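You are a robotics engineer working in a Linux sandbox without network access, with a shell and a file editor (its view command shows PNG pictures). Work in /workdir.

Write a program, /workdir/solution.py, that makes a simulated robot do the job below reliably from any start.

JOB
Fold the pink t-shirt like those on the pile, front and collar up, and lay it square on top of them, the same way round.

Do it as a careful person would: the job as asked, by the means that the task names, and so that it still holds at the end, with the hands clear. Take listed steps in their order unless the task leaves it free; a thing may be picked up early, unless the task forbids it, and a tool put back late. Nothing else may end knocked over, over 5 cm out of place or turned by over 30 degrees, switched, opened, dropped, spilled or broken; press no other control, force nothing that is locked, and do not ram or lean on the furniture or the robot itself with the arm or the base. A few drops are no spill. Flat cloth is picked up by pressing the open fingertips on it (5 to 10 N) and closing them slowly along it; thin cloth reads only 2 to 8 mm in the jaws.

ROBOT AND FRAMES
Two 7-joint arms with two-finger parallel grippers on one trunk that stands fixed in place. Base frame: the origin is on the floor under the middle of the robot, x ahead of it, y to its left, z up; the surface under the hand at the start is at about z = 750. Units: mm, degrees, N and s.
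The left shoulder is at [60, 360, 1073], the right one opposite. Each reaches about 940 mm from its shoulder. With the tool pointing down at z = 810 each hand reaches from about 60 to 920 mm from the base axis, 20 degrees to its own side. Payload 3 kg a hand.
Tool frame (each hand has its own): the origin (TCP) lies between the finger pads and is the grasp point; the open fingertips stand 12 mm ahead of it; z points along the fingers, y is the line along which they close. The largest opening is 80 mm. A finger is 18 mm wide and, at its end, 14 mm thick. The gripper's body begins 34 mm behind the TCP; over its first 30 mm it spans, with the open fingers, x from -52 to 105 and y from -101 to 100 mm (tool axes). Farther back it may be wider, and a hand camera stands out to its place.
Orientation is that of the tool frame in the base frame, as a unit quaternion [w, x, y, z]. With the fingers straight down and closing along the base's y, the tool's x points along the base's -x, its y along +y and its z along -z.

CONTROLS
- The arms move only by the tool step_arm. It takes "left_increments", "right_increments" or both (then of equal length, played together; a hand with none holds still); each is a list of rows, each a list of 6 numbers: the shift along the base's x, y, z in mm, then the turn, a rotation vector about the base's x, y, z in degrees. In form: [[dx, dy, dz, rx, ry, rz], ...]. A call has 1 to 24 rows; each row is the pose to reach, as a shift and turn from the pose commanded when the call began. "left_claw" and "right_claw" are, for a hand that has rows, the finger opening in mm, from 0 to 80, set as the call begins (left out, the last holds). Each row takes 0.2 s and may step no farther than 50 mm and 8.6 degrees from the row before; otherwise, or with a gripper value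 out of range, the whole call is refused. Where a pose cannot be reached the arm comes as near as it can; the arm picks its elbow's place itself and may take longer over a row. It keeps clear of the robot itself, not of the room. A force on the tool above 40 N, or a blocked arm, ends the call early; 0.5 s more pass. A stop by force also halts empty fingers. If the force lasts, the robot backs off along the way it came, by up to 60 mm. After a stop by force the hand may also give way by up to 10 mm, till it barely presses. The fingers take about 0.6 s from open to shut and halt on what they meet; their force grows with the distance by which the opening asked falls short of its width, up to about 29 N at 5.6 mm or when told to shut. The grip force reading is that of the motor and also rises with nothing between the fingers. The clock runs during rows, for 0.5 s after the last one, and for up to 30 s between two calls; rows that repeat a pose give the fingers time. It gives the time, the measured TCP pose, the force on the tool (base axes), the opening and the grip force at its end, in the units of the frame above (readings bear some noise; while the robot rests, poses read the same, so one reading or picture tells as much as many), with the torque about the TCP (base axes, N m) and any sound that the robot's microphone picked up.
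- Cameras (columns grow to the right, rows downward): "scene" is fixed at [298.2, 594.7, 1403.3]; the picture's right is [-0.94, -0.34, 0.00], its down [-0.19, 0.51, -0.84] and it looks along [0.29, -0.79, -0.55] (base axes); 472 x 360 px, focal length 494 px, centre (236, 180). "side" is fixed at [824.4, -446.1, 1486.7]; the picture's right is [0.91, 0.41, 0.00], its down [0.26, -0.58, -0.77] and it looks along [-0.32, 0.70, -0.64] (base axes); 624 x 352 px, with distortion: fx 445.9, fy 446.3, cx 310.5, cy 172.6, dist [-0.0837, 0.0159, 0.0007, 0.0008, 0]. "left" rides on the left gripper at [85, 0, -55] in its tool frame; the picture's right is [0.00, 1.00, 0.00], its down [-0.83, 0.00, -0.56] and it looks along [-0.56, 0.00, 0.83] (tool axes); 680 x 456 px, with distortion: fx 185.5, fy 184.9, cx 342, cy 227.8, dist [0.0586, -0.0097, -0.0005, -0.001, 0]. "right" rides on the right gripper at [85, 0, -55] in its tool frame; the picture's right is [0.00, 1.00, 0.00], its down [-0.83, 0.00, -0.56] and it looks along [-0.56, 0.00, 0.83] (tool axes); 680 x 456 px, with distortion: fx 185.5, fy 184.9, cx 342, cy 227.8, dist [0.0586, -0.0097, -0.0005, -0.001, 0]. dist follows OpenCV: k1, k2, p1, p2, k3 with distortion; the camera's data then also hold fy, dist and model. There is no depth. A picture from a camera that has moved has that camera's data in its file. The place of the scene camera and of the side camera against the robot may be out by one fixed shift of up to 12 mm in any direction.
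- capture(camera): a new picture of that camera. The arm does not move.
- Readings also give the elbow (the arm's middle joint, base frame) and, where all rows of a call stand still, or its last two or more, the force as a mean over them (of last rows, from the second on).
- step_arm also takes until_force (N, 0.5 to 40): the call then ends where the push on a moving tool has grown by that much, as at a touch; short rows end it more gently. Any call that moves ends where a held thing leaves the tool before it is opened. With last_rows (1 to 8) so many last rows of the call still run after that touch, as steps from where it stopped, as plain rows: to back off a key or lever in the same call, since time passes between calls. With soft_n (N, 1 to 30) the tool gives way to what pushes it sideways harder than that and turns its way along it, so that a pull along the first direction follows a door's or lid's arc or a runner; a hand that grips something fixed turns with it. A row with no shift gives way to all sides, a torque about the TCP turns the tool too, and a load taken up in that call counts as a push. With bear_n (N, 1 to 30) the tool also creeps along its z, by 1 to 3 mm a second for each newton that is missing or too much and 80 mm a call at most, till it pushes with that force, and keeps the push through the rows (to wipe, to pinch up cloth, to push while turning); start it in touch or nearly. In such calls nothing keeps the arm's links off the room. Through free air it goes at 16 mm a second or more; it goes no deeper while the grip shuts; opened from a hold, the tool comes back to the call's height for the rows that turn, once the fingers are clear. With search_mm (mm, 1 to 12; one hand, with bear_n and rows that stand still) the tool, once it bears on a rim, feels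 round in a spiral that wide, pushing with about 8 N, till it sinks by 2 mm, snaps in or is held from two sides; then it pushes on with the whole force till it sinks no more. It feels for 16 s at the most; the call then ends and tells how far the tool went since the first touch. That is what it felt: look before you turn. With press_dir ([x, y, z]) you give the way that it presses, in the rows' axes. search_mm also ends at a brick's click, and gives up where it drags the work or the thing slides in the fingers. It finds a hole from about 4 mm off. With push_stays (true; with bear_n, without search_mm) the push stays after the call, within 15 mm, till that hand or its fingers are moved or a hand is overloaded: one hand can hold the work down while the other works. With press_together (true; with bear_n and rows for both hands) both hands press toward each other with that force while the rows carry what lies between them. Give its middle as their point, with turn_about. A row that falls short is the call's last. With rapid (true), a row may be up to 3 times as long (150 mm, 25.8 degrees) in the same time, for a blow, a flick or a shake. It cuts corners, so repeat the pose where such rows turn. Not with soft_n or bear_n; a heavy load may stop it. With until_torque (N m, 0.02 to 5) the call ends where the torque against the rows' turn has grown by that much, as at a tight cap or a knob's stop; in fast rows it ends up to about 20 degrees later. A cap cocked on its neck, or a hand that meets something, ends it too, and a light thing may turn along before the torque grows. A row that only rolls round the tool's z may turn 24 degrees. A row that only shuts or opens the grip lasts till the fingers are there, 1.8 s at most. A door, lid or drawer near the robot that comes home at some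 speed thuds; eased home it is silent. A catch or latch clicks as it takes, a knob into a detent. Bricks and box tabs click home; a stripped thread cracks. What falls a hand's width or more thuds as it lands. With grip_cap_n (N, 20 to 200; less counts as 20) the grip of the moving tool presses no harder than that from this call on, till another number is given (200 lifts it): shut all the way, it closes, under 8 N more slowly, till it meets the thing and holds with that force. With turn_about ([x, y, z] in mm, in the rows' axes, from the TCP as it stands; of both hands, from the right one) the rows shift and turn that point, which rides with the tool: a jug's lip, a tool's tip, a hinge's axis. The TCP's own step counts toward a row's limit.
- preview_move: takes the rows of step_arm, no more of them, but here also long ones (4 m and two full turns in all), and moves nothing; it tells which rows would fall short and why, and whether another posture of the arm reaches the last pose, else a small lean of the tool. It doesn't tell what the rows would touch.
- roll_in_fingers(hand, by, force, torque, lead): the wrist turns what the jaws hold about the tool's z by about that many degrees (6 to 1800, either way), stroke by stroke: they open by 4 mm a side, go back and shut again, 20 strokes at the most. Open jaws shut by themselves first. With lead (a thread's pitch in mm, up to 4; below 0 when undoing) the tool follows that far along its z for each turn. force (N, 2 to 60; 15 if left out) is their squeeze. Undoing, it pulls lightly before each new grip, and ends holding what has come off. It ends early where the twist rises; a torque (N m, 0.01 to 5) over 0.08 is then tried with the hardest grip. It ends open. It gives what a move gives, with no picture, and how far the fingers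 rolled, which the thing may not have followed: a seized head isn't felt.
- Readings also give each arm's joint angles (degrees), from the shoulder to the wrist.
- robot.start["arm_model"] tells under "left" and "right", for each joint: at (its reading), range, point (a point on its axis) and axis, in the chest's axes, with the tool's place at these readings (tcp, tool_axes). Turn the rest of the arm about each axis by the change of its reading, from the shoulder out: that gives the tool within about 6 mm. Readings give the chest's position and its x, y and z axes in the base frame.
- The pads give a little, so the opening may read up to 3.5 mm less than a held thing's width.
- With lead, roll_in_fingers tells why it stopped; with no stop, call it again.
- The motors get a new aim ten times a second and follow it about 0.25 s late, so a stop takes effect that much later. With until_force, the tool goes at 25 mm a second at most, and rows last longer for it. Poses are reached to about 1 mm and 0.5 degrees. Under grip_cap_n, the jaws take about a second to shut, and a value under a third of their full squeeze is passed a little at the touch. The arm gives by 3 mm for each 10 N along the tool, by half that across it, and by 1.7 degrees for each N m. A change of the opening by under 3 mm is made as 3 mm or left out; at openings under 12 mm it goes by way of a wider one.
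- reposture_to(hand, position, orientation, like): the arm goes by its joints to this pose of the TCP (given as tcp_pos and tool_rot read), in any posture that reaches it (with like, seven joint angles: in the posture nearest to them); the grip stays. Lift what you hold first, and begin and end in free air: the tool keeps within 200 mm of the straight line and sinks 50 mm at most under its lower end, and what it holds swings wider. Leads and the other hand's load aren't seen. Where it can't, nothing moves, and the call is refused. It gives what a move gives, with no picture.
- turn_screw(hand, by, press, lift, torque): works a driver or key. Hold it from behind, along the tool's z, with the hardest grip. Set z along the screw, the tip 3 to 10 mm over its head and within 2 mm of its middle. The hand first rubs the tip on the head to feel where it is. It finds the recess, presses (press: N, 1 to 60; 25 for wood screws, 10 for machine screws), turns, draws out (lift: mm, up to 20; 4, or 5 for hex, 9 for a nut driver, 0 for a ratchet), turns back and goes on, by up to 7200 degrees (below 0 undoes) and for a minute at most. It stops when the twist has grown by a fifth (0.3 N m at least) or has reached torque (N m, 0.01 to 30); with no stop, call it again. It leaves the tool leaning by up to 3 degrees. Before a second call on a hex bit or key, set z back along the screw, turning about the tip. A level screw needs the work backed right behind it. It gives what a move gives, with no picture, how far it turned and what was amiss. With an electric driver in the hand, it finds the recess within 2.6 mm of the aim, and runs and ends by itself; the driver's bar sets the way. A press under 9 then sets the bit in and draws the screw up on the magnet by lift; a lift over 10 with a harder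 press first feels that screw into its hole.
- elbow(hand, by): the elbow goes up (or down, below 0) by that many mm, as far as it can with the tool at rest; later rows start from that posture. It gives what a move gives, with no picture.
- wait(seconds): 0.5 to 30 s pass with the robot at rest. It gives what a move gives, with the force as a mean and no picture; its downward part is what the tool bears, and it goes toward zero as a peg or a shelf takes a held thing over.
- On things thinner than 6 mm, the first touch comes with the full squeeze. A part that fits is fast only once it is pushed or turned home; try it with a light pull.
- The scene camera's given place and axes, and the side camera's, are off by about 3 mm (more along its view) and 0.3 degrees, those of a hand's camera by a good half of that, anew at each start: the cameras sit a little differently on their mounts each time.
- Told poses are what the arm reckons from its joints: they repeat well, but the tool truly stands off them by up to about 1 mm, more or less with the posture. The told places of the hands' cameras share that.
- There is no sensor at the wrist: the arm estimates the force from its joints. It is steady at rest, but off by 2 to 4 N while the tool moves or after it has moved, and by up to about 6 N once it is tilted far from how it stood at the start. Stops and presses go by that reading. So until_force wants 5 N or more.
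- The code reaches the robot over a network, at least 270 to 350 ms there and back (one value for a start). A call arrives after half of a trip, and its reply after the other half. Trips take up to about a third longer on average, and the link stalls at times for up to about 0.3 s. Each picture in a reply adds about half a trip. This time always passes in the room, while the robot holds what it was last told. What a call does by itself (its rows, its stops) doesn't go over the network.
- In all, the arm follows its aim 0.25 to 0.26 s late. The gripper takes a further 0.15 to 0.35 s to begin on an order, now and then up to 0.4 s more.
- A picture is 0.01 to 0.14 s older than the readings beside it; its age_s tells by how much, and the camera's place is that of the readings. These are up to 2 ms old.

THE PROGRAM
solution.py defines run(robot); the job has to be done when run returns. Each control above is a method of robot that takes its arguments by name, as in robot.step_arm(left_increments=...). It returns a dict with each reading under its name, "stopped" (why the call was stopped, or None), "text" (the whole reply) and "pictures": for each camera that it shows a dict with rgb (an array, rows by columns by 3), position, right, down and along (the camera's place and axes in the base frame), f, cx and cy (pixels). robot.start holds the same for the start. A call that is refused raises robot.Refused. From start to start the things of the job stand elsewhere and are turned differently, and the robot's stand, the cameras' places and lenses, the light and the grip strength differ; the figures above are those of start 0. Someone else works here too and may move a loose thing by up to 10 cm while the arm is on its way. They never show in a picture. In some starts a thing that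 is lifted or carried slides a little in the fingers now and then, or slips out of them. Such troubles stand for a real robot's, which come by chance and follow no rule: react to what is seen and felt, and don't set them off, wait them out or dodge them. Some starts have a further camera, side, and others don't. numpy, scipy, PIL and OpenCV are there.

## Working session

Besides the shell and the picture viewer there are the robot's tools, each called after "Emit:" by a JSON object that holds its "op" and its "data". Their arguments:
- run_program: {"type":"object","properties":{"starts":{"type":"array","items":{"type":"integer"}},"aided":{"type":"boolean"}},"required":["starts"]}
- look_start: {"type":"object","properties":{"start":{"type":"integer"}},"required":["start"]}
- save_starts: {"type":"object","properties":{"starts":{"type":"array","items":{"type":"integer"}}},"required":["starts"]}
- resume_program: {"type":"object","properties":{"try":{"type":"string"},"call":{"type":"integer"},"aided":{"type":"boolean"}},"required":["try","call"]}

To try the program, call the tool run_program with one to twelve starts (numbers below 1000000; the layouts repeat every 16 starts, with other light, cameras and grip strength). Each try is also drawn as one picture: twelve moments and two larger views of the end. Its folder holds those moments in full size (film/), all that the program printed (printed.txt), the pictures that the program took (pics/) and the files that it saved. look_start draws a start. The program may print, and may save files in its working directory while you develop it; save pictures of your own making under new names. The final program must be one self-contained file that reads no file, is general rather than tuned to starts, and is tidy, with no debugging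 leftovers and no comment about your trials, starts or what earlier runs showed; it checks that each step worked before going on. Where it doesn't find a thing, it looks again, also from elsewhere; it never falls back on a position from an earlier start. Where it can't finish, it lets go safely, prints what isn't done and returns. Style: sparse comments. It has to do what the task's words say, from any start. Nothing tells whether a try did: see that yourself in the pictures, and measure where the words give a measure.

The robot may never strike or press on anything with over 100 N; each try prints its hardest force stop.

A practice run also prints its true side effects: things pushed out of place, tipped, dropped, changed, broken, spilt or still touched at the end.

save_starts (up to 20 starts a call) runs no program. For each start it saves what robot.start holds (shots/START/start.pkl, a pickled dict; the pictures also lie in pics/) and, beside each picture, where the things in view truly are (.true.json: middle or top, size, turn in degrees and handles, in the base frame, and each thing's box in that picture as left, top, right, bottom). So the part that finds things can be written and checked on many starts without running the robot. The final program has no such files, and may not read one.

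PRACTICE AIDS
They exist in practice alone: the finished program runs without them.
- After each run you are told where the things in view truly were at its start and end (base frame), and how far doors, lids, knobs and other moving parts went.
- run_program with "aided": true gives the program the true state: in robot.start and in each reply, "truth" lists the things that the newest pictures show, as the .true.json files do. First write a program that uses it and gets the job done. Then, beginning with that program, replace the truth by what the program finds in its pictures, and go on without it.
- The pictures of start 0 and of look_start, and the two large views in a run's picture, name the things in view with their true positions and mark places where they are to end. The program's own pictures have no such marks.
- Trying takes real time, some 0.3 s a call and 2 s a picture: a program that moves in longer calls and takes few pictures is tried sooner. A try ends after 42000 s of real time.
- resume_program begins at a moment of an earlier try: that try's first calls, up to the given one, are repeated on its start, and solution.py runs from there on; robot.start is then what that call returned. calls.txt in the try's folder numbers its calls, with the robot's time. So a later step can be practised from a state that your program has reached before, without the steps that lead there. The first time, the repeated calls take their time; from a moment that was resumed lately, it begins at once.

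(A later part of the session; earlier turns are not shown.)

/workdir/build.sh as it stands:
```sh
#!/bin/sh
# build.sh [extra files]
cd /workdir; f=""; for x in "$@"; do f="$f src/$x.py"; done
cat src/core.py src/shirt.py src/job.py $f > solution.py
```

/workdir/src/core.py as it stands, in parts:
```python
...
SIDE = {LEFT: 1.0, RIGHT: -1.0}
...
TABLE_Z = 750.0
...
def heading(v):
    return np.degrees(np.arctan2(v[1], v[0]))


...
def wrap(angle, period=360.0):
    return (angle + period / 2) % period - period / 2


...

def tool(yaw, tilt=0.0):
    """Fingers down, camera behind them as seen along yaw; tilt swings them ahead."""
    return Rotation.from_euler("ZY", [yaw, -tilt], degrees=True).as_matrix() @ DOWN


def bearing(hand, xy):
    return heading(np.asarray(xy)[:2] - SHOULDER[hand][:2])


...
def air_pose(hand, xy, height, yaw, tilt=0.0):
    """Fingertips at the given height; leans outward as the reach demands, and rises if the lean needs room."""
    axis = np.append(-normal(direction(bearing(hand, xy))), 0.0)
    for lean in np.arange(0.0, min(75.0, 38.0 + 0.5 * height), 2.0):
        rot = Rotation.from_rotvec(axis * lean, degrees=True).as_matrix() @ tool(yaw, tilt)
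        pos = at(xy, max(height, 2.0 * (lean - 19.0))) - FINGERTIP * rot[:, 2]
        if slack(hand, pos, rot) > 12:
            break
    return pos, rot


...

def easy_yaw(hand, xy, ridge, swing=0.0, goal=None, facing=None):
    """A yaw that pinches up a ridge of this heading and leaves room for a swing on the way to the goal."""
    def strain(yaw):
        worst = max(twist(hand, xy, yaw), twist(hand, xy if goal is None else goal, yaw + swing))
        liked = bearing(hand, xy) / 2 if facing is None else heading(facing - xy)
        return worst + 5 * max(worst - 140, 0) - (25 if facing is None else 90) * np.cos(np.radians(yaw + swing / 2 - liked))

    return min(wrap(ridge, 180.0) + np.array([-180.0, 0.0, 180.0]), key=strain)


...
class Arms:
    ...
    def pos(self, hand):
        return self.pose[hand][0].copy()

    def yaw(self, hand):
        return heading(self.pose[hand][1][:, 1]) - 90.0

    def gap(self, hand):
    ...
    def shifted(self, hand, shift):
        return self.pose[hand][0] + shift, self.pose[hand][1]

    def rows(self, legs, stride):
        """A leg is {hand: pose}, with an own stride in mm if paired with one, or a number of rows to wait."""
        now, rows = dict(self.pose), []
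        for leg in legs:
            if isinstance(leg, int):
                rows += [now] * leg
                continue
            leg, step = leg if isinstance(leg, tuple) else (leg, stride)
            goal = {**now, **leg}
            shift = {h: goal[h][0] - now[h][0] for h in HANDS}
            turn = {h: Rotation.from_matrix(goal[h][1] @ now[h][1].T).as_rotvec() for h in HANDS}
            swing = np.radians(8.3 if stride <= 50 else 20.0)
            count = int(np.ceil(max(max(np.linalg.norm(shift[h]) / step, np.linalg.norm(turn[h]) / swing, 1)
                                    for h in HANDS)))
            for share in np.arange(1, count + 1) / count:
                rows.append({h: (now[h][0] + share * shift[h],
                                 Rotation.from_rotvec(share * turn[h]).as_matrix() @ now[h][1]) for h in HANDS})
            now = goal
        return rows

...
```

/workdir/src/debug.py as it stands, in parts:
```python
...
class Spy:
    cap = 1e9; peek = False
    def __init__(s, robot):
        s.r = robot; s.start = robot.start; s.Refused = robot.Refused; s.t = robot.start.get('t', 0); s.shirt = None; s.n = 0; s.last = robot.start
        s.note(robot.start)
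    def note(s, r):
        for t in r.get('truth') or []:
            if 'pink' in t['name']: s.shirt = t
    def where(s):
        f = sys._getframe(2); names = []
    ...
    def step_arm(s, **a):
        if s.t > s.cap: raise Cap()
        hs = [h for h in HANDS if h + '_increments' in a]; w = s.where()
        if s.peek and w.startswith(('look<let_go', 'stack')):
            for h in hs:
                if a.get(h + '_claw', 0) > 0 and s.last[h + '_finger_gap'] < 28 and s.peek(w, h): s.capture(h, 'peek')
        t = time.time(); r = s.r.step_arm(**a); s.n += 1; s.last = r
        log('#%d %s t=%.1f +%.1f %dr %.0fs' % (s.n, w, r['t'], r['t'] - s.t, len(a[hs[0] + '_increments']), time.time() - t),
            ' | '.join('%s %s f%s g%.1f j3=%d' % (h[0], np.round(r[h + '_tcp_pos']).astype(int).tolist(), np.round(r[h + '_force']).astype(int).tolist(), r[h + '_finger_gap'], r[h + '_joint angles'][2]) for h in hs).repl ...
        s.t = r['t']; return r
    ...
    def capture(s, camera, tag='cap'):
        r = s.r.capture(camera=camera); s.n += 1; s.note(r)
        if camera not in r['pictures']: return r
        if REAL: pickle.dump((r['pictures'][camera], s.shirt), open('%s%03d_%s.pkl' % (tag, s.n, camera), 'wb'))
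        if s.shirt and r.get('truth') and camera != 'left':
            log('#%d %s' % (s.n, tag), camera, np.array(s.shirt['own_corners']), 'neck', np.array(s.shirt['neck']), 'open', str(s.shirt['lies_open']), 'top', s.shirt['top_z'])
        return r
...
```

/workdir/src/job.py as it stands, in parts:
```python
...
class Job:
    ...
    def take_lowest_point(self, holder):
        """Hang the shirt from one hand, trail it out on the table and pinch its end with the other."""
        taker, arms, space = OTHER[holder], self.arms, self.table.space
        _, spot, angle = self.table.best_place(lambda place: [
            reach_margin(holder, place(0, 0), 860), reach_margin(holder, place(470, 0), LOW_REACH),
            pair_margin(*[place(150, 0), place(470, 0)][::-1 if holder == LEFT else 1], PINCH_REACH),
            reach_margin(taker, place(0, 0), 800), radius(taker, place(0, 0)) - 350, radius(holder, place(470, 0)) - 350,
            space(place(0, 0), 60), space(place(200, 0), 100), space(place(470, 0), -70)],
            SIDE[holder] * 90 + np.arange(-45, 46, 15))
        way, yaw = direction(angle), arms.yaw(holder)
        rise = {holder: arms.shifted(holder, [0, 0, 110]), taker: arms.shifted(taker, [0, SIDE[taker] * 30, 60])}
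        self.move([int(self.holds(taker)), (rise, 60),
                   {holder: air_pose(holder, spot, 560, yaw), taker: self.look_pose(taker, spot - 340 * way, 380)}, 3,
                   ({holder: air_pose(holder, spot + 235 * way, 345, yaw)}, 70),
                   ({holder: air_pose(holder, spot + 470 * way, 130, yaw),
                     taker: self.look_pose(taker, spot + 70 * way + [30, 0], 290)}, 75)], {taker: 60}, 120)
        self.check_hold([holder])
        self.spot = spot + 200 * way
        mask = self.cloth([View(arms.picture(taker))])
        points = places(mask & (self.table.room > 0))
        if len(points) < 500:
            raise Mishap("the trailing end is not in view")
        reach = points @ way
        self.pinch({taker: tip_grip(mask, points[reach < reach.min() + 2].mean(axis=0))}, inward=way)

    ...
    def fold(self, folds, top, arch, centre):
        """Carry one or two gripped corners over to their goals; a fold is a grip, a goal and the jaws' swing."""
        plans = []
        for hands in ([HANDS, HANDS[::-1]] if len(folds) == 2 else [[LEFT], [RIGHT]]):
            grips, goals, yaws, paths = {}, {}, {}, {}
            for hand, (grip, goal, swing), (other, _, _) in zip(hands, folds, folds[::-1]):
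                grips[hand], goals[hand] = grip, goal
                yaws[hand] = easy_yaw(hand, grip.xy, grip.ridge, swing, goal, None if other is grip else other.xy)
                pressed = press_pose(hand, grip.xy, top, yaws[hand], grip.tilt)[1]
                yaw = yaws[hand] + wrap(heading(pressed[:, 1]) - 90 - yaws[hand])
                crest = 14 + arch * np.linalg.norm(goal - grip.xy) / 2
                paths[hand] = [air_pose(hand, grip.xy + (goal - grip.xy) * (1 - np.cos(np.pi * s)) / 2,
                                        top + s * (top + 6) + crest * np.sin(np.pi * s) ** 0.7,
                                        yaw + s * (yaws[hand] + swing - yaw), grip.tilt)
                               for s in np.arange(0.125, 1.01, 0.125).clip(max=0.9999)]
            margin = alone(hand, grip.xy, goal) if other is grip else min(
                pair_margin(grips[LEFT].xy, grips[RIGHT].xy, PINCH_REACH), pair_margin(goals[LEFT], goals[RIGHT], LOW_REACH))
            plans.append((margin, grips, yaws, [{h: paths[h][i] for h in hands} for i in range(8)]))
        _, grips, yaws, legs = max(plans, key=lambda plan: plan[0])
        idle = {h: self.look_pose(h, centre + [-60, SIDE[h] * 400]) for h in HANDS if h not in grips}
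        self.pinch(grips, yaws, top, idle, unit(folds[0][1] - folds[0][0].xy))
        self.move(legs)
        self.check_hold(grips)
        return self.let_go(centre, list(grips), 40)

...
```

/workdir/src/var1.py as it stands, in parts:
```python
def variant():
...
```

Emit:
{"op": "run_program", "data": {"starts": [0,1,5,7,10,15,17,18,22,26,29,31], "aided": true}}

```text
start 0: the program ran to its end; ended at 141 s after 64 calls; force stops 0; side effects: none; picture: runs/012_start0/film.png
truly, at the start (base frame, mm): pink t-shirt middle [602.0, 41.0, 772.0], its own corners (two of the hem, then the upper outer ends) [[549.0, 24.0, 753.0], [607.0, 46.0, 752.0], [627.0, -25.0, 751.0], [574.0, 160.0, 751.0]], the middle of its top edge [652.0, 69.0, 752.0], 22% lying open; folded teal t-shirt middle [540.0, -415.0, 781.0], turned -89.0 degrees; folded cream t-shirt middle [550.0, -411.0, 760.0], turned -91.0 degrees; perforated press basket middle [605.0, -660.0, 775.0], turned -90.0 degrees; light switch rocker middle [986.0, 200.0, 1193.0], turned to 7.0 degrees (shut -7.0, open 7.0)
truly, at the end (base frame, mm): pink t-shirt middle [602.0, 41.0, 772.0], its own corners (two of the hem, then the upper outer ends) [[549.0, 24.0, 753.0], [607.0, 46.0, 752.0], [627.0, -25.0, 751.0], [574.0, 160.0, 751.0]], the middle of its top edge [652.0, 69.0, 752.0], 22% lying open; folded teal t-shirt middle [540.0, -415.0, 781.0], turned -89.0 degrees; folded cream t-shirt middle [550.0, -411.0, 760.0], turned -91.0 degrees; light switch rocker middle [986.0, 200.0, 1193.0], turned to 7.0 degrees (shut -7.0, open 7.0)
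truly, parts that move: light switch rocker turns from -7 (shut) to 7 (open) degrees: 7 at the start, 7 to 7 on the way, 7 at the end; door lever turns from 0 (shut) to 40 (open) degrees: -0 at the start, -0 to -0 on the way, -0 at the end
done 140 407

start 1: the program ran to its end; ended at 138 s after 64 calls; force stops 0; side effects: none; picture: runs/012_start1/film.png
truly, at the start (base frame, mm): pink t-shirt middle [644.0, 26.0, 772.0], its own corners (two of the hem, then the upper outer ends) [[592.0, 6.0, 753.0], [649.0, 31.0, 752.0], [672.0, -38.0, 751.0], [608.0, 144.0, 751.0]], the middle of its top edge [692.0, 57.0, 752.0], 22% lying open; folded teal t-shirt middle [640.0, -415.0, 781.0], turned -89.0 degrees; folded cream t-shirt middle [650.0, -411.0, 760.0], turned -91.0 degrees
truly, at the end (base frame, mm): pink t-shirt middle [644.0, 26.0, 772.0], its own corners (two of the hem, then the upper outer ends) [[592.0, 6.0, 753.0], [649.0, 31.0, 752.0], [672.0, -38.0, 751.0], [608.0, 144.0, 751.0]], the middle of its top edge [692.0, 57.0, 752.0], 22% lying open; folded teal t-shirt middle [640.0, -415.0, 781.0], turned -89.0 degrees; folded cream t-shirt middle [650.0, -411.0, 760.0], turned -91.0 degrees
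truly, parts that move: light switch rocker turns from -7 (shut) to 7 (open) degrees: 7 at the start, 7 to 7 on the way, 7 at the end
done 137 380

start 5: the program ran to its end; ended at 145 s after 65 calls; force stops 0; side effects: none; picture: runs/012_start5/film.png
truly, at the start (base frame, mm): pink t-shirt middle [587.0, -282.0, 772.0], its own corners (two of the hem, then the upper outer ends) [[532.0, -290.0, 753.0], [592.0, -278.0, 752.0], [601.0, -351.0, 751.0], [577.0, -159.0, 751.0]], the middle of its top edge [641.0, -261.0, 752.0], 22% lying open; folded teal t-shirt middle [540.0, -714.0, 781.0], turned -89.0 degrees; folded cream t-shirt middle [550.0, -710.0, 760.0], turned -91.0 degrees
truly, at the end (base frame, mm): pink t-shirt middle [587.0, -282.0, 772.0], its own corners (two of the hem, then the upper outer ends) [[532.0, -290.0, 753.0], [592.0, -278.0, 752.0], [601.0, -351.0, 751.0], [577.0, -159.0, 751.0]], the middle of its top edge [641.0, -261.0, 752.0], 22% lying open; folded teal t-shirt middle [540.0, -714.0, 781.0], turned -89.0 degrees; folded cream t-shirt middle [550.0, -710.0, 760.0], turned -91.0 degrees
truly, parts that move: door lever turns from 0 (shut) to 40 (open) degrees: -0 at the start, -0 to -0 on the way, -0 at the end; light switch rocker turns from -7 (shut) to 7 (open) degrees: 7 at the start, 7 to 7 on the way, 7 at the end
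done 144 442

start 7: the program ran to its end; ended at 120 s after 52 calls; force stops 0; side effects: none; picture: runs/012_start7/film.png
truly, at the start (base frame, mm): pink t-shirt middle [570.0, -221.0, 772.0], its own corners (two of the hem, then the upper outer ends) [[520.0, -246.0, 753.0], [574.0, -215.0, 752.0], [605.0, -282.0, 751.0], [522.0, -108.0, 751.0]], the middle of its top edge [615.0, -184.0, 752.0], 22% lying open; folded teal t-shirt middle [540.0, -614.0, 781.0], turned -89.0 degrees; folded cream t-shirt middle [550.0, -610.0, 760.0], turned -91.0 degrees
truly, at the end (base frame, mm): pink t-shirt middle [570.0, -221.0, 772.0], its own corners (two of the hem, then the upper outer ends) [[520.0, -246.0, 753.0], [574.0, -215.0, 752.0], [605.0, -282.0, 751.0], [522.0, -108.0, 751.0]], the middle of its top edge [615.0, -184.0, 752.0], 22% lying open; folded teal t-shirt middle [540.0, -614.0, 781.0], turned -89.0 degrees; folded cream t-shirt middle [550.0, -610.0, 760.0], turned -91.0 degrees
done 119 366

start 10: the program ran to its end; ended at 117 s after 52 calls; force stops 0; side effects: none; picture: runs/012_start10/film.png
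truly, at the start (base frame, mm): pink t-shirt middle [550.0, -251.0, 772.0], its own corners (two of the hem, then the upper outer ends) [[496.0, -264.0, 753.0], [555.0, -246.0, 752.0], [570.0, -318.0, 751.0], [529.0, -130.0, 752.0]], the middle of its top edge [602.0, -226.0, 752.0], 22% lying open; folded teal t-shirt middle [490.0, -614.0, 781.0], turned -89.0 degrees; folded cream t-shirt middle [500.0, -610.0, 760.0], turned -91.0 degrees
truly, at the end (base frame, mm): pink t-shirt middle [550.0, -251.0, 772.0], its own corners (two of the hem, then the upper outer ends) [[496.0, -264.0, 753.0], [555.0, -246.0, 752.0], [570.0, -318.0, 751.0], [529.0, -130.0, 752.0]], the middle of its top edge [602.0, -226.0, 752.0], 22% lying open; folded teal t-shirt middle [490.0, -614.0, 781.0], turned -89.0 degrees; folded cream t-shirt middle [500.0, -610.0, 760.0], turned -91.0 degrees
done 117 366

start 15: the program ran to its end; ended at 144 s after 65 calls; force stops 0; side effects: none; picture: runs/012_start15/film.png
truly, at the start (base frame, mm): pink t-shirt middle [668.0, -224.0, 772.0], its own corners (two of the hem, then the upper outer ends) [[615.0, -240.0, 753.0], [673.0, -219.0, 752.0], [692.0, -290.0, 751.0], [641.0, -104.0, 751.0]], the middle of its top edge [719.0, -196.0, 752.0], 22% lying open; folded teal t-shirt middle [640.0, -664.0, 781.0], turned -89.0 degrees; folded cream t-shirt middle [650.0, -660.0, 760.0], turned -91.0 degrees
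truly, at the end (base frame, mm): pink t-shirt middle [668.0, -224.0, 772.0], its own corners (two of the hem, then the upper outer ends) [[615.0, -240.0, 753.0], [673.0, -219.0, 752.0], [692.0, -290.0, 751.0], [641.0, -104.0, 751.0]], the middle of its top edge [719.0, -196.0, 752.0], 22% lying open; folded teal t-shirt middle [640.0, -664.0, 781.0], turned -89.0 degrees; folded cream t-shirt middle [650.0, -660.0, 760.0], turned -91.0 degrees
truly, parts that move: light switch rocker turns from -7 (shut) to 7 (open) degrees: 7 at the start, 7 to 7 on the way, 7 at the end
done 143 406

start 17: the program ran to its end; ended at 145 s after 64 calls; force stops 0; side effects: none; picture: runs/012_start17/film.png
truly, at the start (base frame, mm): pink t-shirt middle [644.0, 26.0, 772.0], its own corners (two of the hem, then the upper outer ends) [[592.0, 6.0, 753.0], [649.0, 31.0, 752.0], [672.0, -38.0, 751.0], [608.0, 144.0, 751.0]], the middle of its top edge [692.0, 58.0, 752.0], 22% lying open; folded teal t-shirt middle [640.0, -414.0, 781.0], turned -89.0 degrees; folded cream t-shirt middle [650.0, -410.0, 760.0], turned -91.0 degrees
truly, at the end (base frame, mm): pink t-shirt middle [644.0, 26.0, 772.0], its own corners (two of the hem, then the upper outer ends) [[592.0, 6.0, 753.0], [649.0, 31.0, 752.0], [672.0, -38.0, 751.0], [608.0, 144.0, 751.0]], the middle of its top edge [692.0, 58.0, 752.0], 22% lying open; folded teal t-shirt middle [640.0, -414.0, 781.0], turned -89.0 degrees; folded cream t-shirt middle [650.0, -410.0, 760.0], turned -91.0 degrees
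truly, parts that move: light switch rocker turns from -7 (shut) to 7 (open) degrees: 7 at the start, 7 to 7 on the way, 7 at the end
done 144 412

start 18: the program ran to its end; ended at 144 s after 65 calls; force stops 0; side effects: none; picture: runs/012_start18/film.png
truly, at the start (base frame, mm): pink t-shirt middle [646.0, -221.0, 772.0], its own corners (two of the hem, then the upper outer ends) [[605.0, -259.0, 753.0], [648.0, -214.0, 752.0], [696.0, -270.0, 751.0], [569.0, -125.0, 751.0]], the middle of its top edge [679.0, -174.0, 752.0], 21% lying open; folded teal t-shirt middle [540.0, -664.0, 781.0], turned -89.0 degrees; folded cream t-shirt middle [550.0, -660.0, 760.0], turned -91.0 degrees
truly, at the end (base frame, mm): pink t-shirt middle [646.0, -221.0, 772.0], its own corners (two of the hem, then the upper outer ends) [[605.0, -259.0, 753.0], [648.0, -214.0, 752.0], [696.0, -270.0, 751.0], [569.0, -125.0, 751.0]], the middle of its top edge [679.0, -174.0, 752.0], 21% lying open; folded teal t-shirt middle [540.0, -664.0, 781.0], turned -89.0 degrees; folded cream t-shirt middle [550.0, -660.0, 760.0], turned -91.0 degrees; light switch rocker middle [986.0, -50.0, 1193.0], turned to 7.0 degrees (shut -7.0, open 7.0)
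truly, parts that move: door lever turns from 0 (shut) to 40 (open) degrees: -0 at the start, -0 to -0 on the way, -0 at the end; light switch rocker turns from -7 (shut) to 7 (open) degrees: 7 at the start, 7 to 7 on the way, 7 at the end
done 143 430

start 22: the program ran to its end; ended at 146 s after 65 calls; force stops 0; side effects: none; picture: runs/012_start22/film.png
truly, at the start (base frame, mm): pink t-shirt middle [650.0, -221.0, 772.0], its own corners (two of the hem, then the upper outer ends) [[607.0, -256.0, 753.0], [653.0, -215.0, 752.0], [698.0, -273.0, 751.0], [579.0, -121.0, 751.0]], the middle of its top edge [686.0, -176.0, 752.0], 22% lying open; folded teal t-shirt middle [590.0, -614.0, 781.0], turned -89.0 degrees; folded cream t-shirt middle [600.0, -610.0, 760.0], turned -91.0 degrees
truly, at the end (base frame, mm): pink t-shirt middle [650.0, -221.0, 772.0], its own corners (two of the hem, then the upper outer ends) [[607.0, -256.0, 753.0], [653.0, -215.0, 752.0], [698.0, -273.0, 751.0], [579.0, -121.0, 751.0]], the middle of its top edge [686.0, -176.0, 752.0], 22% lying open; folded teal t-shirt middle [590.0, -614.0, 781.0], turned -89.0 degrees; folded cream t-shirt middle [600.0, -610.0, 760.0], turned -91.0 degrees
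truly, parts that move: light switch rocker turns from -7 (shut) to 7 (open) degrees: 7 at the start, 7 to 7 on the way, 7 at the end
done 145 434

start 26: the program ran to its end; ended at 124 s after 53 calls; force stops 0; side effects: none; picture: runs/012_start26/film.png
truly, at the start (base frame, mm): pink t-shirt middle [550.0, -251.0, 772.0], its own corners (two of the hem, then the upper outer ends) [[496.0, -264.0, 753.0], [555.0, -246.0, 752.0], [570.0, -319.0, 751.0], [529.0, -130.0, 752.0]], the middle of its top edge [602.0, -226.0, 752.0], 22% lying open; folded teal t-shirt middle [490.0, -615.0, 781.0], turned -89.0 degrees; folded cream t-shirt middle [500.0, -611.0, 760.0], turned -91.0 degrees
truly, at the end (base frame, mm): pink t-shirt middle [550.0, -251.0, 772.0], its own corners (two of the hem, then the upper outer ends) [[496.0, -264.0, 753.0], [555.0, -246.0, 752.0], [570.0, -319.0, 751.0], [529.0, -130.0, 752.0]], the middle of its top edge [602.0, -226.0, 752.0], 22% lying open; folded teal t-shirt middle [490.0, -615.0, 781.0], turned -89.0 degrees; folded cream t-shirt middle [500.0, -611.0, 760.0], turned -91.0 degrees
done 124 380

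start 29: the program ran to its end; ended at 137 s after 65 calls; force stops 0; side effects: none; picture: runs/012_start29/film.png
truly, at the start (base frame, mm): pink t-shirt middle [701.0, -206.0, 772.0], its own corners (two of the hem, then the upper outer ends) [[661.0, -244.0, 753.0], [703.0, -199.0, 752.0], [752.0, -254.0, 751.0], [622.0, -111.0, 752.0]], the middle of its top edge [733.0, -158.0, 752.0], 22% lying open; folded teal t-shirt middle [640.0, -614.0, 781.0], turned -89.0 degrees; folded cream t-shirt middle [650.0, -610.0, 760.0], turned -91.0 degrees
truly, at the end (base frame, mm): pink t-shirt middle [701.0, -206.0, 772.0], its own corners (two of the hem, then the upper outer ends) [[661.0, -244.0, 753.0], [703.0, -199.0, 752.0], [752.0, -254.0, 751.0], [622.0, -111.0, 752.0]], the middle of its top edge [733.0, -158.0, 752.0], 22% lying open; folded teal t-shirt middle [640.0, -614.0, 781.0], turned -89.0 degrees; folded cream t-shirt middle [650.0, -610.0, 760.0], turned -91.0 degrees
truly, parts that move: door lever turns from 0 (shut) to 40 (open) degrees: -0 at the start, -0 to -0 on the way, -0 at the end; light switch rocker turns from -7 (shut) to 7 (open) degrees: 7 at the start, 7 to 7 on the way, 7 at the end
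done 137 415

start 31: the program ran to its end; ended at 138 s after 65 calls; force stops 0; side effects: none; picture: runs/012_start31/film.png
truly, at the start (base frame, mm): pink t-shirt middle [668.0, -224.0, 772.0], its own corners (two of the hem, then the upper outer ends) [[615.0, -240.0, 753.0], [673.0, -219.0, 752.0], [692.0, -290.0, 751.0], [641.0, -104.0, 751.0]], the middle of its top edge [719.0, -196.0, 752.0], 22% lying open; folded teal t-shirt middle [640.0, -664.0, 781.0], turned -89.0 degrees; folded cream t-shirt middle [650.0, -660.0, 760.0], turned -91.0 degrees
truly, at the end (base frame, mm): pink t-shirt middle [668.0, -224.0, 772.0], its own corners (two of the hem, then the upper outer ends) [[615.0, -240.0, 753.0], [673.0, -219.0, 752.0], [692.0, -290.0, 751.0], [641.0, -104.0, 751.0]], the middle of its top edge [719.0, -196.0, 752.0], 22% lying open; folded teal t-shirt middle [640.0, -664.0, 781.0], turned -89.0 degrees; folded cream t-shirt middle [650.0, -660.0, 760.0], turned -91.0 degrees
truly, parts that move: light switch rocker turns from -7 (shut) to 7 (open) degrees: 7 at the start, 7 to 7 on the way, 7 at the end
done 137 404
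```

```bash
cd /workdir; for d in runs/012_*; do echo "== $d"; grep -B1 -E "WHY|SLACK|MISHAP|reposture|short" $d/log.txt | cut -c1-230; done
```

```text
== runs/012_start0
== runs/012_start1
== runs/012_start10
== runs/012_start15
#59 press<pinch t=129.2 +6.0 12r 14s l [630,179,1234] f[0,0,-1] g40.0 j3=7 | r [676,-215,969] f[2,1,0] g50.1 j3=-96 
  WHY an arm fell short {'left': [10.0, 18.0, 8.0, 69.0, 1.0, 105.0, 18.0], 'right': [75.0, 81.0, -96.0, 100.0, 80.0, 95.0, 119.0]}
--
#61 stack t=132.0 +1.2 24r 3s r [676,-214,964] f[0,0,0] g0.0 j3=-104 
  WHY an arm fell short {'left': [10.0, 18.0, 8.0, 69.0, 1.0, 105.0, 18.0], 'right': [73.0, 94.0, -104.0, 100.0, 91.0, 105.0, 119.0]}
== runs/012_start17
== runs/012_start18
== runs/012_start22
== runs/012_start26
== runs/012_start29
  place 81.9 [560,-10] -75.0
  SLACK ('left', array([ 650.,  140., 1294.]), -13)
#8 take_lowest_point<open_out t=13.4 +1.8 21r 6s l [649,128,1269] f[1,1,1] g59.8 j3=1 | r [688,-270,956] f[0,1,0] g0.0 j3=6 
  WHY an arm fell short {'left': [19.0, 40.0, 2.0, 26.0, 4.0, 125.0, 22.0], 'right': [2.0, 22.0, 6.0, 107.0, -3.0, 52.0, 10.0]}
== runs/012_start31
== runs/012_start5
== runs/012_start7
```

```bash
cd /workdir && grep -v cap runs/012_start15/log.txt | cut -c1-150 | tail -n 32
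```

```text
#29 press<pinch t=68.9 +4.4 11r 8s l [442,-131,834] f[0,0,2] g31.9 j3=30 | r [612,-600,1235] f[2,0,0] g45.9 j3=-11 
#30 pinch<fold t=71.2 +2.3 1r 5s l [443,-131,833] f[0,0,2] g0.0 j3=30 
#31 fold<fold t=73.8 +2.6 8r 8s l [468,-187,846] f[-1,0,1] g0.0 j3=28 
#32 look<let_go t=78.2 +4.4 11r 12s l [684,-19,1233] f[-1,1,0] g40.0 j3=10 | r [687,-381,1233] f[2,0,1] g45.9 j3=-3 
#35 press<pinch t=82.6 +4.4 7r 10s l [612,200,1234] f[-1,-1,1] g40.0 j3=5 | r [680,29,834] f[1,0,-1] g39.8 j3=4 
#36 pinch<fold t=84.0 +1.4 1r 4s r [680,29,834] f[1,0,-1] g0.0 j3=4 
#37 fold<fold t=86.6 +2.6 8r 9s r [746,-153,846] f[1,0,0] g0.0 j3=3 
#38 look<let_go t=89.5 +2.9 7r 9s l [684,-18,1234] f[-1,1,1] g40.0 j3=10 | r [687,-380,1234] f[2,0,0] g40.0 j3=-4 
#41 press<pinch t=93.2 +3.7 6r 9s l [613,200,1233] f[0,-1,0] g40.0 j3=5 | r [540,-397,835] f[0,0,2] g31.9 j3=-3 
#42 pinch<fold t=94.7 +1.5 1r 4s r [540,-397,834] f[0,0,2] g0.0 j3=-3 
#43 fold<fold t=97.2 +2.5 8r 6s r [524,-342,846] f[1,0,1] g0.0 j3=-2 
#44 look<let_go t=100.5 +3.3 6r 8s l [684,-18,1233] f[-2,1,-1] g40.0 j3=10 | r [687,-380,1233] f[1,0,0] g40.0 j3=-4 
#47 press<pinch t=103.8 +3.3 6r 6s l [612,200,1234] f[0,0,-1] g40.0 j3=6 | r [824,-367,834] f[1,0,1] g40.0 j3=-2 
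#48 pinch<fold t=105.4 +1.6 1r 3s r [824,-367,834] f[1,0,1] g0.0 j3=-2 
#49 fold<fold t=108.0 +2.6 8r 7s r [759,-188,846] f[0,0,0] g0.0 j3=0 
#50 look<let_go t=110.8 +2.8 6r 6s l [684,-17,1233] f[-1,-2,-1] g40.0 j3=11 | r [687,-380,1234] f[1,0,0] g40.0 j3=-6 
  SLAB [665,-201.8] angle 20.0 LxW 398.9 183.2 over 6.8 fill 99.3
#53 press<pinch t=114.7 +3.9 9r 8s l [476,-190,839] f[-1,0,1] g40.0 j3=18 | r [527,-332,839] f[0,0,2] g40.0 j3=0 
#54 pinch<fold t=116.2 +1.5 1r 4s l [476,-190,839] f[-1,0,1] g0.0 j3=18 | r [527,-332,839] f[0,0,2] g0.0 j3=0 
#55 fold<fold t=119.8 +3.6 10r 8s l [724,-100,854] f[0,1,1] g0.0 j3=20 | r [775,-242,855] f[1,1,0] g0.0 j3=0 
#56 look<let_go t=123.2 +3.4 9r 9s l [718,28,1234] f[0,0,0] g40.0 j3=10 | r [757,-354,1235] f[0,0,-1] g40.0 j3=-23 
  SLAB [753.4,-169.7] angle 20.0 LxW 211.5 182.5 over 6.4 fill 99.4
#59 press<pinch t=129.2 +6.0 12r 14s l [630,179,1234] f[0,0,-1] g40.0 j3=7 | r [676,-215,969] f[2,1,0] g50.1 j3=-96 
  WHY an arm fell short {'left': [10.0, 18.0, 8.0, 69.0, 1.0, 105.0, 18.0], 'right': [75.0, 81.0, -96.0, 100.0, 80.0, 95.0, 119.0]}
#60 pinch<stack t=130.8 +1.6 1r 4s r [676,-215,969] f[1,1,0] g0.0 j3=-96 
#61 stack t=132.0 +1.2 24r 3s r [676,-214,964] f[0,0,0] g0.0 j3=-104 
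  WHY an arm fell short {'left': [10.0, 18.0, 8.0, 69.0, 1.0, 105.0, 18.0], 'right': [73.0, 94.0, -104.0, 100.0, 91.0, 105.0, 119.0]}
#62 stack t=137.6 +5.6 24r 12s r [620,-663,949] f[2,1,0] g0.0 j3=-88 
#63 stack t=139.2 +1.6 4r 3s r [551,-665,889] f[2,0,1] g0.0 j3=-85 
#64 stack t=143.0 +3.8 5r 7s r [678,-662,1164] f[2,0,0] g50.1 j3=-86 
  SLAB [636,-663] angle 1.6 LxW 222.3 182.9 over 0.1 fill 99.4
done
```

```bash
cd /workdir && python - <<'E'
s=open('src/core.py').read()
old=s[s.index("            turn = {h: Rotation.from_matrix(goal[h][1]"):s.index("            now = goal\n")]
new='''            spin = {h: np.radians([0, 0, unwound(h, *goal[h]) - unwound(h, *now[h])]) for h in HANDS}
            tip = {h: Rotation.from_matrix(goal[h][1] @ (rotation(spin[h]) @ now[h][1]).T).as_rotvec() for h in HANDS}
            swing = np.radians(8.2 if stride <= 50 else 20.0)
            count = int(np.ceil(max(max(np.linalg.norm(shift[h]) / step, np.linalg.norm(abs(spin[h]) + abs(tip[h])) / swing, 1)
                                    for h in HANDS)))
            for share in np.arange(1, count + 1) / count:
                rows.append({h: (now[h][0] + share * shift[h], rotation(share * tip[h]) @ rotation(share * spin[h]) @ now[h][1])
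                             for h in HANDS})
'''
s=s.replace(old,new)
s=s.replace('''def easy_yaw(''','''def unwound(hand, pos, rot):
    """The yaw of a pose, counted so that it stays within the last joint's range."""
    middle = bearing(hand, pos) - SIDE[hand] * 45.0
    return middle + wrap(heading(rot[:, 1]) - 90.0 - middle)


def easy_yaw(''')
s=s.replace('''def tool(yaw''','''def rotation(vector):
    return Rotation.from_rotvec(vector).as_matrix()


def tool(yaw''')
s=s.replace("rot = Rotation.from_rotvec(axis * lean, degrees=True).as_matrix() @ tool(yaw, tilt)","rot = rotation(axis * np.radians(lean)) @ tool(yaw, tilt)")
s=s.replace("        return heading(self.pose[hand][1][:, 1]) - 90.0\n","        return unwound(hand, *self.pose[hand])\n")
open('src/core.py','w').write(s)
s=open('src/job.py').read()
s=s.replace('''        rise = {holder: arms.shifted(holder, [0, 0, 110]), taker: arms.shifted(taker, [0, SIDE[taker] * 30, 60])}
''','''        rise = {holder: arms.shifted(holder, [0, 0, 110])}
        if arms.pos(taker)[2] < TABLE_Z + 250:
            rise[taker] = arms.shifted(taker, [0, 0, 60])
''')
s=s.replace("yaw = yaws[hand] + wrap(heading(pressed[:, 1]) - 90 - yaws[hand])","yaw = unwound(hand, grip.xy, pressed)")
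open('src/job.py','w').write(s)
s=open('src/debug.py').read()
old=s[s.index("        if s.peek and w"):s.index("        t = time.time(); r = s.r.step_arm")]
s=s.replace(old,'''        if s.peek:
            opening = [h for h in hs if a.get(h + '_claw', 0) > 0 and s.last[h + '_finger_gap'] < 28]
            for cam in s.peek(w, opening, s.prev): s.capture(cam, 'peek')
        s.prev = w
''').replace("cap = 1e9; peek = False","cap = 1e9; peek = False; prev = ''")
s=s.replace("if s.shirt and r.get('truth') and camera != 'left':","if s.shirt and r.get('truth') and camera != 'left' and tag == 'cap':")
open('src/debug.py','w').write(s)
E
cat > src/real1.py <<'E'

def setup(spy):
    variant(); spy.cap = 205
    def peek(w, opening, prev):
        if opening and w.startswith(('look<let_go', 'stack')) and not prev.startswith('stretch'): return opening[:1] + (['scene'] if w.startswith('stack') else [])
        if w == prev and w.startswith(('lay_by_hem', 'stack')): return ['scene']
        return []
    spy.peek = peek
E
./build.sh debug var1 ghost
for n in 0 7 15 29 ; do echo -n "== $n"; python tools/dry.py $n 2>&1 | grep -E "place|SLACK|MISHAP|done|trouble|crash|Error" | tail -n +4 | tr '\n' ';' | cut -c1-300; done; ./build.sh debug var1 real1; python tools/dry.py 0 | tail -n 5 | cut -c1-200
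```

```text
== 0  place 47.4 [650,0] 0;done;done 107 4;
== 7  place -16.2 [560,-110] -35;done;done 99 4;
== 15  place 5.2 [670,-200] 20;done;done 113 4;
== 29  place 8.3 [640,-200] 195;done;done 112 4;
#3 cap right [[549,24,753],[607,46,752],[627,-25,751],[574,160,751]] neck [652,69,752] open 0.22 top 815.0
#4 find_pile t=3.7 +2.5 3r 0s r [590,-426,1092] f[0,0,0] g80.0 j3=1 
#5 cap right [[549,24,753],[607,46,752],[627,-25,751],[574,160,751]] neck [652,69,752] open 0.22 top 815.0
trouble the pile is not in view
trouble the pile is not in view 4 1
```

Emit:
{"op": "run_program", "data": {"starts": [0,1,2,5,6,9,12,13,15,7,10,43], "aided": true}}

```text
start 0: the program ran to its end; ended at 206 s after 88 calls; force stops 0; side effects: pink tee is still touched; picture: runs/013_start0/film.png
truly, at the start (base frame, mm): pink t-shirt middle [602.0, 41.0, 772.0], its own corners (two of the hem, then the upper outer ends) [[549.0, 24.0, 753.0], [607.0, 46.0, 752.0], [627.0, -25.0, 751.0], [574.0, 160.0, 751.0]], the middle of its top edge [652.0, 69.0, 752.0], 22% lying open; folded teal t-shirt middle [540.0, -415.0, 781.0], turned -89.0 degrees; folded cream t-shirt middle [550.0, -411.0, 760.0], turned -91.0 degrees; perforated press basket middle [605.0, -660.0, 775.0], turned -90.0 degrees; light switch rocker middle [986.0, 200.0, 1193.0], turned to 7.0 degrees (shut -7.0, open 7.0)
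truly, at the end (base frame, mm): pink t-shirt middle [550.0, 14.0, 762.0], its own corners (two of the hem, then the upper outer ends) [[527.0, 166.0, 777.0], [537.0, -139.0, 781.0], [511.0, -13.0, 772.0], [554.0, 130.0, 754.0]], the middle of its top edge [406.0, 5.0, 753.0], 41% lying open; folded cream t-shirt middle [550.0, -411.0, 760.0], turned -91.0 degrees; folded teal t-shirt middle [540.0, -415.0, 781.0], turned -89.0 degrees; light switch rocker middle [986.0, 200.0, 1193.0], turned to 7.0 degrees (shut -7.0, open 7.0)
truly, parts that move: light switch rocker turns from -7 (shut) to 7 (open) degrees: 7 at the start, 7 to 7 on the way, 7 at the end; door lever turns from 0 (shut) to 40 (open) degrees: -0 at the start, -0 to -0 on the way, -0 at the end
cap 206 6183

start 1: the program ran to its end; ended at 207 s after 78 calls; force stops 0; side effects: pink tee is still touched; picture: runs/013_start1/film.png
truly, at the start (base frame, mm): pink t-shirt middle [644.0, 26.0, 772.0], its own corners (two of the hem, then the upper outer ends) [[592.0, 6.0, 753.0], [649.0, 31.0, 752.0], [672.0, -38.0, 751.0], [608.0, 144.0, 751.0]], the middle of its top edge [692.0, 57.0, 752.0], 22% lying open; folded teal t-shirt middle [640.0, -415.0, 781.0], turned -89.0 degrees; folded cream t-shirt middle [650.0, -411.0, 760.0], turned -91.0 degrees
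truly, at the end (base frame, mm): pink t-shirt middle [698.0, -3.0, 756.0], its own corners (two of the hem, then the upper outer ends) [[478.0, 145.0, 763.0], [481.0, -140.0, 762.0], [771.0, -127.0, 751.0], [803.0, 139.0, 761.0]], the middle of its top edge [894.0, 5.0, 752.0], 86% lying open; folded cream t-shirt middle [650.0, -411.0, 760.0], turned -91.0 degrees; folded teal t-shirt middle [640.0, -415.0, 781.0], turned -89.0 degrees
cap 207 6401

start 2: the program ran to its end; ended at 207 s after 78 calls; force stops 0; side effects: pink tee is still touched; picture: runs/013_start2/film.png
truly, at the start (base frame, mm): pink t-shirt middle [646.0, -221.0, 772.0], its own corners (two of the hem, then the upper outer ends) [[605.0, -259.0, 753.0], [648.0, -214.0, 752.0], [696.0, -270.0, 751.0], [569.0, -125.0, 751.0]], the middle of its top edge [679.0, -174.0, 752.0], 21% lying open; folded teal t-shirt middle [540.0, -664.0, 781.0], turned -89.0 degrees
truly, at the end (base frame, mm): pink t-shirt middle [424.0, -351.0, 1108.0], its own corners (two of the hem, then the upper outer ends) [[413.0, -347.0, 941.0], [459.0, -559.0, 1131.0], [443.0, -556.0, 1075.0], [366.0, -53.0, 1149.0]], the middle of its top edge [388.0, -306.0, 1052.0], 19% lying open; folded teal t-shirt middle [540.0, -664.0, 781.0], turned -89.0 degrees; folded cream t-shirt middle [550.0, -660.0, 760.0], turned -91.0 degrees
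truly, parts that move: door lever turns from 0 (shut) to 40 (open) degrees: -0 at the start, -0 to -0 on the way, -0 at the end
cap 207 6487

start 5: the program ran to its end; ended at 208 s after 80 calls; force stops 0; side effects: none; picture: runs/013_start5/film.png
truly, at the start (base frame, mm): pink t-shirt middle [587.0, -282.0, 772.0], its own corners (two of the hem, then the upper outer ends) [[532.0, -290.0, 753.0], [592.0, -278.0, 752.0], [601.0, -351.0, 751.0], [577.0, -159.0, 751.0]], the middle of its top edge [641.0, -261.0, 752.0], 22% lying open; folded teal t-shirt middle [540.0, -714.0, 781.0], turned -89.0 degrees; folded cream t-shirt middle [550.0, -710.0, 760.0], turned -91.0 degrees
truly, at the end (base frame, mm): pink t-shirt middle [707.0, -345.0, 758.0], its own corners (two of the hem, then the upper outer ends) [[587.0, -357.0, 752.0], [784.0, -487.0, 751.0], [575.0, -514.0, 758.0], [749.0, -74.0, 761.0]], the middle of its top edge [585.0, -264.0, 752.0], 55% lying open; folded teal t-shirt middle [540.0, -714.0, 781.0], turned -89.0 degrees
truly, parts that move: door lever turns from 0 (shut) to 40 (open) degrees: -0 at the start, -0 to -0 on the way, -0 at the end
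cap 207 6487

start 6: the program ran to its end; ended at 211 s after 85 calls; force stops 0; side effects: pink tee is still touched; picture: runs/013_start6/film.png
truly, at the start (base frame, mm): pink t-shirt middle [650.0, -221.0, 772.0], its own corners (two of the hem, then the upper outer ends) [[607.0, -256.0, 753.0], [653.0, -215.0, 752.0], [698.0, -273.0, 751.0], [579.0, -121.0, 751.0]], the middle of its top edge [686.0, -176.0, 752.0], 22% lying open; folded teal t-shirt middle [590.0, -614.0, 781.0], turned -89.0 degrees; folded cream t-shirt middle [600.0, -610.0, 760.0], turned -91.0 degrees
truly, at the end (base frame, mm): pink t-shirt middle [640.0, -59.0, 782.0], its own corners (two of the hem, then the upper outer ends) [[589.0, -73.0, 756.0], [530.0, -142.0, 752.0], [502.0, -213.0, 751.0], [742.0, 146.0, 886.0]], the middle of its top edge [619.0, -18.0, 769.0], 31% lying open
truly, parts that move: door lever turns from 0 (shut) to 40 (open) degrees: -0 at the start, -0 to -0 on the way, -0 at the end
cap 211 6494

start 9: the program ran to its end; ended at 209 s after 89 calls; force stops 0; side effects: pink tee is still touched; picture: runs/013_start9/film.png
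truly, at the start (base frame, mm): pink t-shirt middle [644.0, -182.0, 772.0], its own corners (two of the hem, then the upper outer ends) [[598.0, -213.0, 753.0], [648.0, -175.0, 752.0], [687.0, -237.0, 751.0], [582.0, -75.0, 751.0]], the middle of its top edge [684.0, -139.0, 752.0], 22% lying open; folded teal t-shirt middle [590.0, -664.0, 781.0], turned -89.0 degrees; folded cream t-shirt middle [600.0, -660.0, 760.0], turned -91.0 degrees
truly, at the end (base frame, mm): pink t-shirt middle [647.0, -227.0, 758.0], its own corners (two of the hem, then the upper outer ends) [[748.0, -26.0, 773.0], [848.0, -238.0, 769.0], [628.0, -446.0, 756.0], [551.0, -245.0, 778.0]], the middle of its top edge [452.0, -262.0, 752.0], 67% lying open; folded cream t-shirt middle [600.0, -660.0, 760.0], turned -91.0 degrees; folded teal t-shirt middle [590.0, -664.0, 781.0], turned -89.0 degrees
truly, parts that move: door lever turns from 0 (shut) to 40 (open) degrees: -0 at the start, -0 to -0 on the way, -0 at the end
cap 208 6430

start 12: the program ran to its end; ended at 149 s after 56 calls; force stops 0; side effects: pink tee is still touched; picture: runs/013_start12/film.png
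truly, at the start (base frame, mm): pink t-shirt middle [607.0, 29.0, 772.0], its own corners (two of the hem, then the upper outer ends) [[558.0, 3.0, 753.0], [611.0, 35.0, 752.0], [643.0, -32.0, 751.0], [558.0, 142.0, 752.0]], the middle of its top edge [651.0, 66.0, 752.0], 22% lying open; folded teal t-shirt middle [540.0, -415.0, 781.0], turned -89.0 degrees; folded cream t-shirt middle [550.0, -411.0, 760.0], turned -91.0 degrees; light switch rocker middle [986.0, 200.0, 1193.0], turned to 7.0 degrees (shut -7.0, open 7.0)
truly, at the end (base frame, mm): pink t-shirt middle [734.0, 242.0, 792.0], its own corners (two of the hem, then the upper outer ends) [[691.0, 255.0, 763.0], [701.0, 198.0, 753.0], [651.0, 125.0, 758.0], [652.0, 249.0, 751.0]], the middle of its top edge [744.0, 198.0, 751.0], 21% lying open; light switch rocker middle [986.0, 200.0, 1193.0], turned to 7.0 degrees (shut -7.0, open 7.0)
truly, parts that move: light switch rocker turns from -7 (shut) to 7 (open) degrees: 7 at the start, 7 to 7 on the way, 7 at the end
trouble the shirt would not fold 149 6010

start 13: the program ran to its end; ended at 208 s after 86 calls; force stops 0; side effects: none; picture: runs/013_start13/film.png
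truly, at the start (base frame, mm): pink t-shirt middle [701.0, -206.0, 772.0], its own corners (two of the hem, then the upper outer ends) [[661.0, -244.0, 753.0], [703.0, -199.0, 752.0], [752.0, -254.0, 751.0], [622.0, -111.0, 752.0]], the middle of its top edge [733.0, -158.0, 752.0], 22% lying open; folded teal t-shirt middle [640.0, -614.0, 781.0], turned -89.0 degrees; folded cream t-shirt middle [650.0, -610.0, 760.0], turned -91.0 degrees
truly, at the end (base frame, mm): pink t-shirt middle [671.0, -216.0, 758.0], its own corners (two of the hem, then the upper outer ends) [[781.0, -74.0, 777.0], [853.0, -280.0, 765.0], [623.0, -322.0, 767.0], [583.0, -199.0, 771.0]], the middle of its top edge [481.0, -265.0, 752.0], 60% lying open; folded teal t-shirt middle [640.0, -614.0, 781.0], turned -89.0 degrees
truly, parts that move: door lever turns from 0 (shut) to 40 (open) degrees: -0 at the start, -0 to -0 on the way, -0 at the end
cap 207 6119

start 15: the program ran to its end; ended at 211 s after 84 calls; force stops 0; side effects: pink tee is still touched; picture: runs/013_start15/film.png
truly, at the start (base frame, mm): pink t-shirt middle [668.0, -224.0, 772.0], its own corners (two of the hem, then the upper outer ends) [[615.0, -240.0, 753.0], [673.0, -219.0, 752.0], [692.0, -290.0, 751.0], [641.0, -104.0, 751.0]], the middle of its top edge [719.0, -196.0, 752.0], 22% lying open; folded teal t-shirt middle [640.0, -664.0, 781.0], turned -89.0 degrees; folded cream t-shirt middle [650.0, -660.0, 760.0], turned -91.0 degrees
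truly, at the end (base frame, mm): pink t-shirt middle [620.0, -208.0, 757.0], its own corners (two of the hem, then the upper outer ends) [[773.0, -30.0, 760.0], [879.0, -269.0, 758.0], [579.0, -439.0, 759.0], [453.0, -138.0, 758.0]], the middle of its top edge [428.0, -265.0, 752.0], 80% lying open; door lever middle [1122.0, 312.0, 1021.0], turned to -0.0 degrees (shut 0.0, open 40.0)
truly, parts that move: door lever turns from 0 (shut) to 40 (open) degrees: -0 at the start, -0 to -0 on the way, -0 at the end
cap 211 6582

start 7: the program ran to its end; ended at 206 s after 74 calls; force stops 0; side effects: pink tee is still touched; picture: runs/013_start7/film.png
truly, at the start (base frame, mm): pink t-shirt middle [570.0, -221.0, 772.0], its own corners (two of the hem, then the upper outer ends) [[520.0, -246.0, 753.0], [574.0, -215.0, 752.0], [605.0, -282.0, 751.0], [522.0, -108.0, 751.0]], the middle of its top edge [615.0, -184.0, 752.0], 22% lying open; folded teal t-shirt middle [540.0, -614.0, 781.0], turned -89.0 degrees; folded cream t-shirt middle [550.0, -610.0, 760.0], turned -91.0 degrees
truly, at the end (base frame, mm): pink t-shirt middle [667.0, -35.0, 783.0], its own corners (two of the hem, then the upper outer ends) [[742.0, 126.0, 881.0], [709.0, 73.0, 756.0], [554.0, -62.0, 751.0], [579.0, -83.0, 779.0]], the middle of its top edge [541.0, -144.0, 757.0], 27% lying open; folded cream t-shirt middle [550.0, -610.0, 760.0], turned -91.0 degrees; folded teal t-shirt middle [540.0, -614.0, 781.0], turned -89.0 degrees
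truly, parts that move: door lever turns from 0 (shut) to 40 (open) degrees: -0 at the start, -0 to -0 on the way, -0 at the end
cap 205 6645

start 10: the program ran to its end; ended at 208 s after 79 calls; force stops 0; side effects: pink tee is still touched; picture: runs/013_start10/film.png
truly, at the start (base frame, mm): pink t-shirt middle [550.0, -251.0, 772.0], its own corners (two of the hem, then the upper outer ends) [[496.0, -264.0, 753.0], [555.0, -246.0, 752.0], [570.0, -318.0, 751.0], [529.0, -130.0, 752.0]], the middle of its top edge [602.0, -226.0, 752.0], 22% lying open; folded teal t-shirt middle [490.0, -614.0, 781.0], turned -89.0 degrees; folded cream t-shirt middle [500.0, -610.0, 760.0], turned -91.0 degrees
truly, at the end (base frame, mm): pink t-shirt middle [703.0, -189.0, 759.0], its own corners (two of the hem, then the upper outer ends) [[628.0, -282.0, 775.0], [803.0, -449.0, 764.0], [594.0, -301.0, 751.0], [662.0, 28.0, 753.0]], the middle of its top edge [608.0, -60.0, 752.0], 49% lying open; folded cream t-shirt middle [500.0, -610.0, 760.0], turned -91.0 degrees; folded teal t-shirt middle [490.0, -614.0, 781.0], turned -89.0 degrees
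truly, parts that move: door lever turns from 0 (shut) to 40 (open) degrees: -0 at the start, -0 to -0 on the way, -0 at the end
cap 208 6530

start 43: the program ran to its end; ended at 212 s after 78 calls; force stops 1, the hardest at 51 N; side effects: pink tee is still touched; picture: runs/013_start43/film.png
truly, at the start (base frame, mm): pink t-shirt middle [590.0, -245.0, 772.0], its own corners (two of the hem, then the upper outer ends) [[537.0, -264.0, 753.0], [594.0, -240.0, 752.0], [617.0, -310.0, 751.0], [557.0, -126.0, 752.0]], the middle of its top edge [639.0, -214.0, 752.0], 22% lying open; folded teal t-shirt middle [490.0, -614.0, 781.0], turned -89.0 degrees; folded cream t-shirt middle [500.0, -610.0, 760.0], turned -91.0 degrees
truly, at the end (base frame, mm): pink t-shirt middle [664.0, -60.0, 783.0], its own corners (two of the hem, then the upper outer ends) [[695.0, -134.0, 762.0], [593.0, -192.0, 752.0], [529.0, -244.0, 752.0], [729.0, 137.0, 881.0]], the middle of its top edge [633.0, -9.0, 766.0], 29% lying open; door lever middle [972.0, 362.0, 1021.0], turned to -0.0 degrees (shut 0.0, open 40.0)
truly, parts that move: door lever turns from 0 (shut) to 40 (open) degrees: -0 at the start, -0 to -0 on the way, -0 at the end
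cap 211 6577
```

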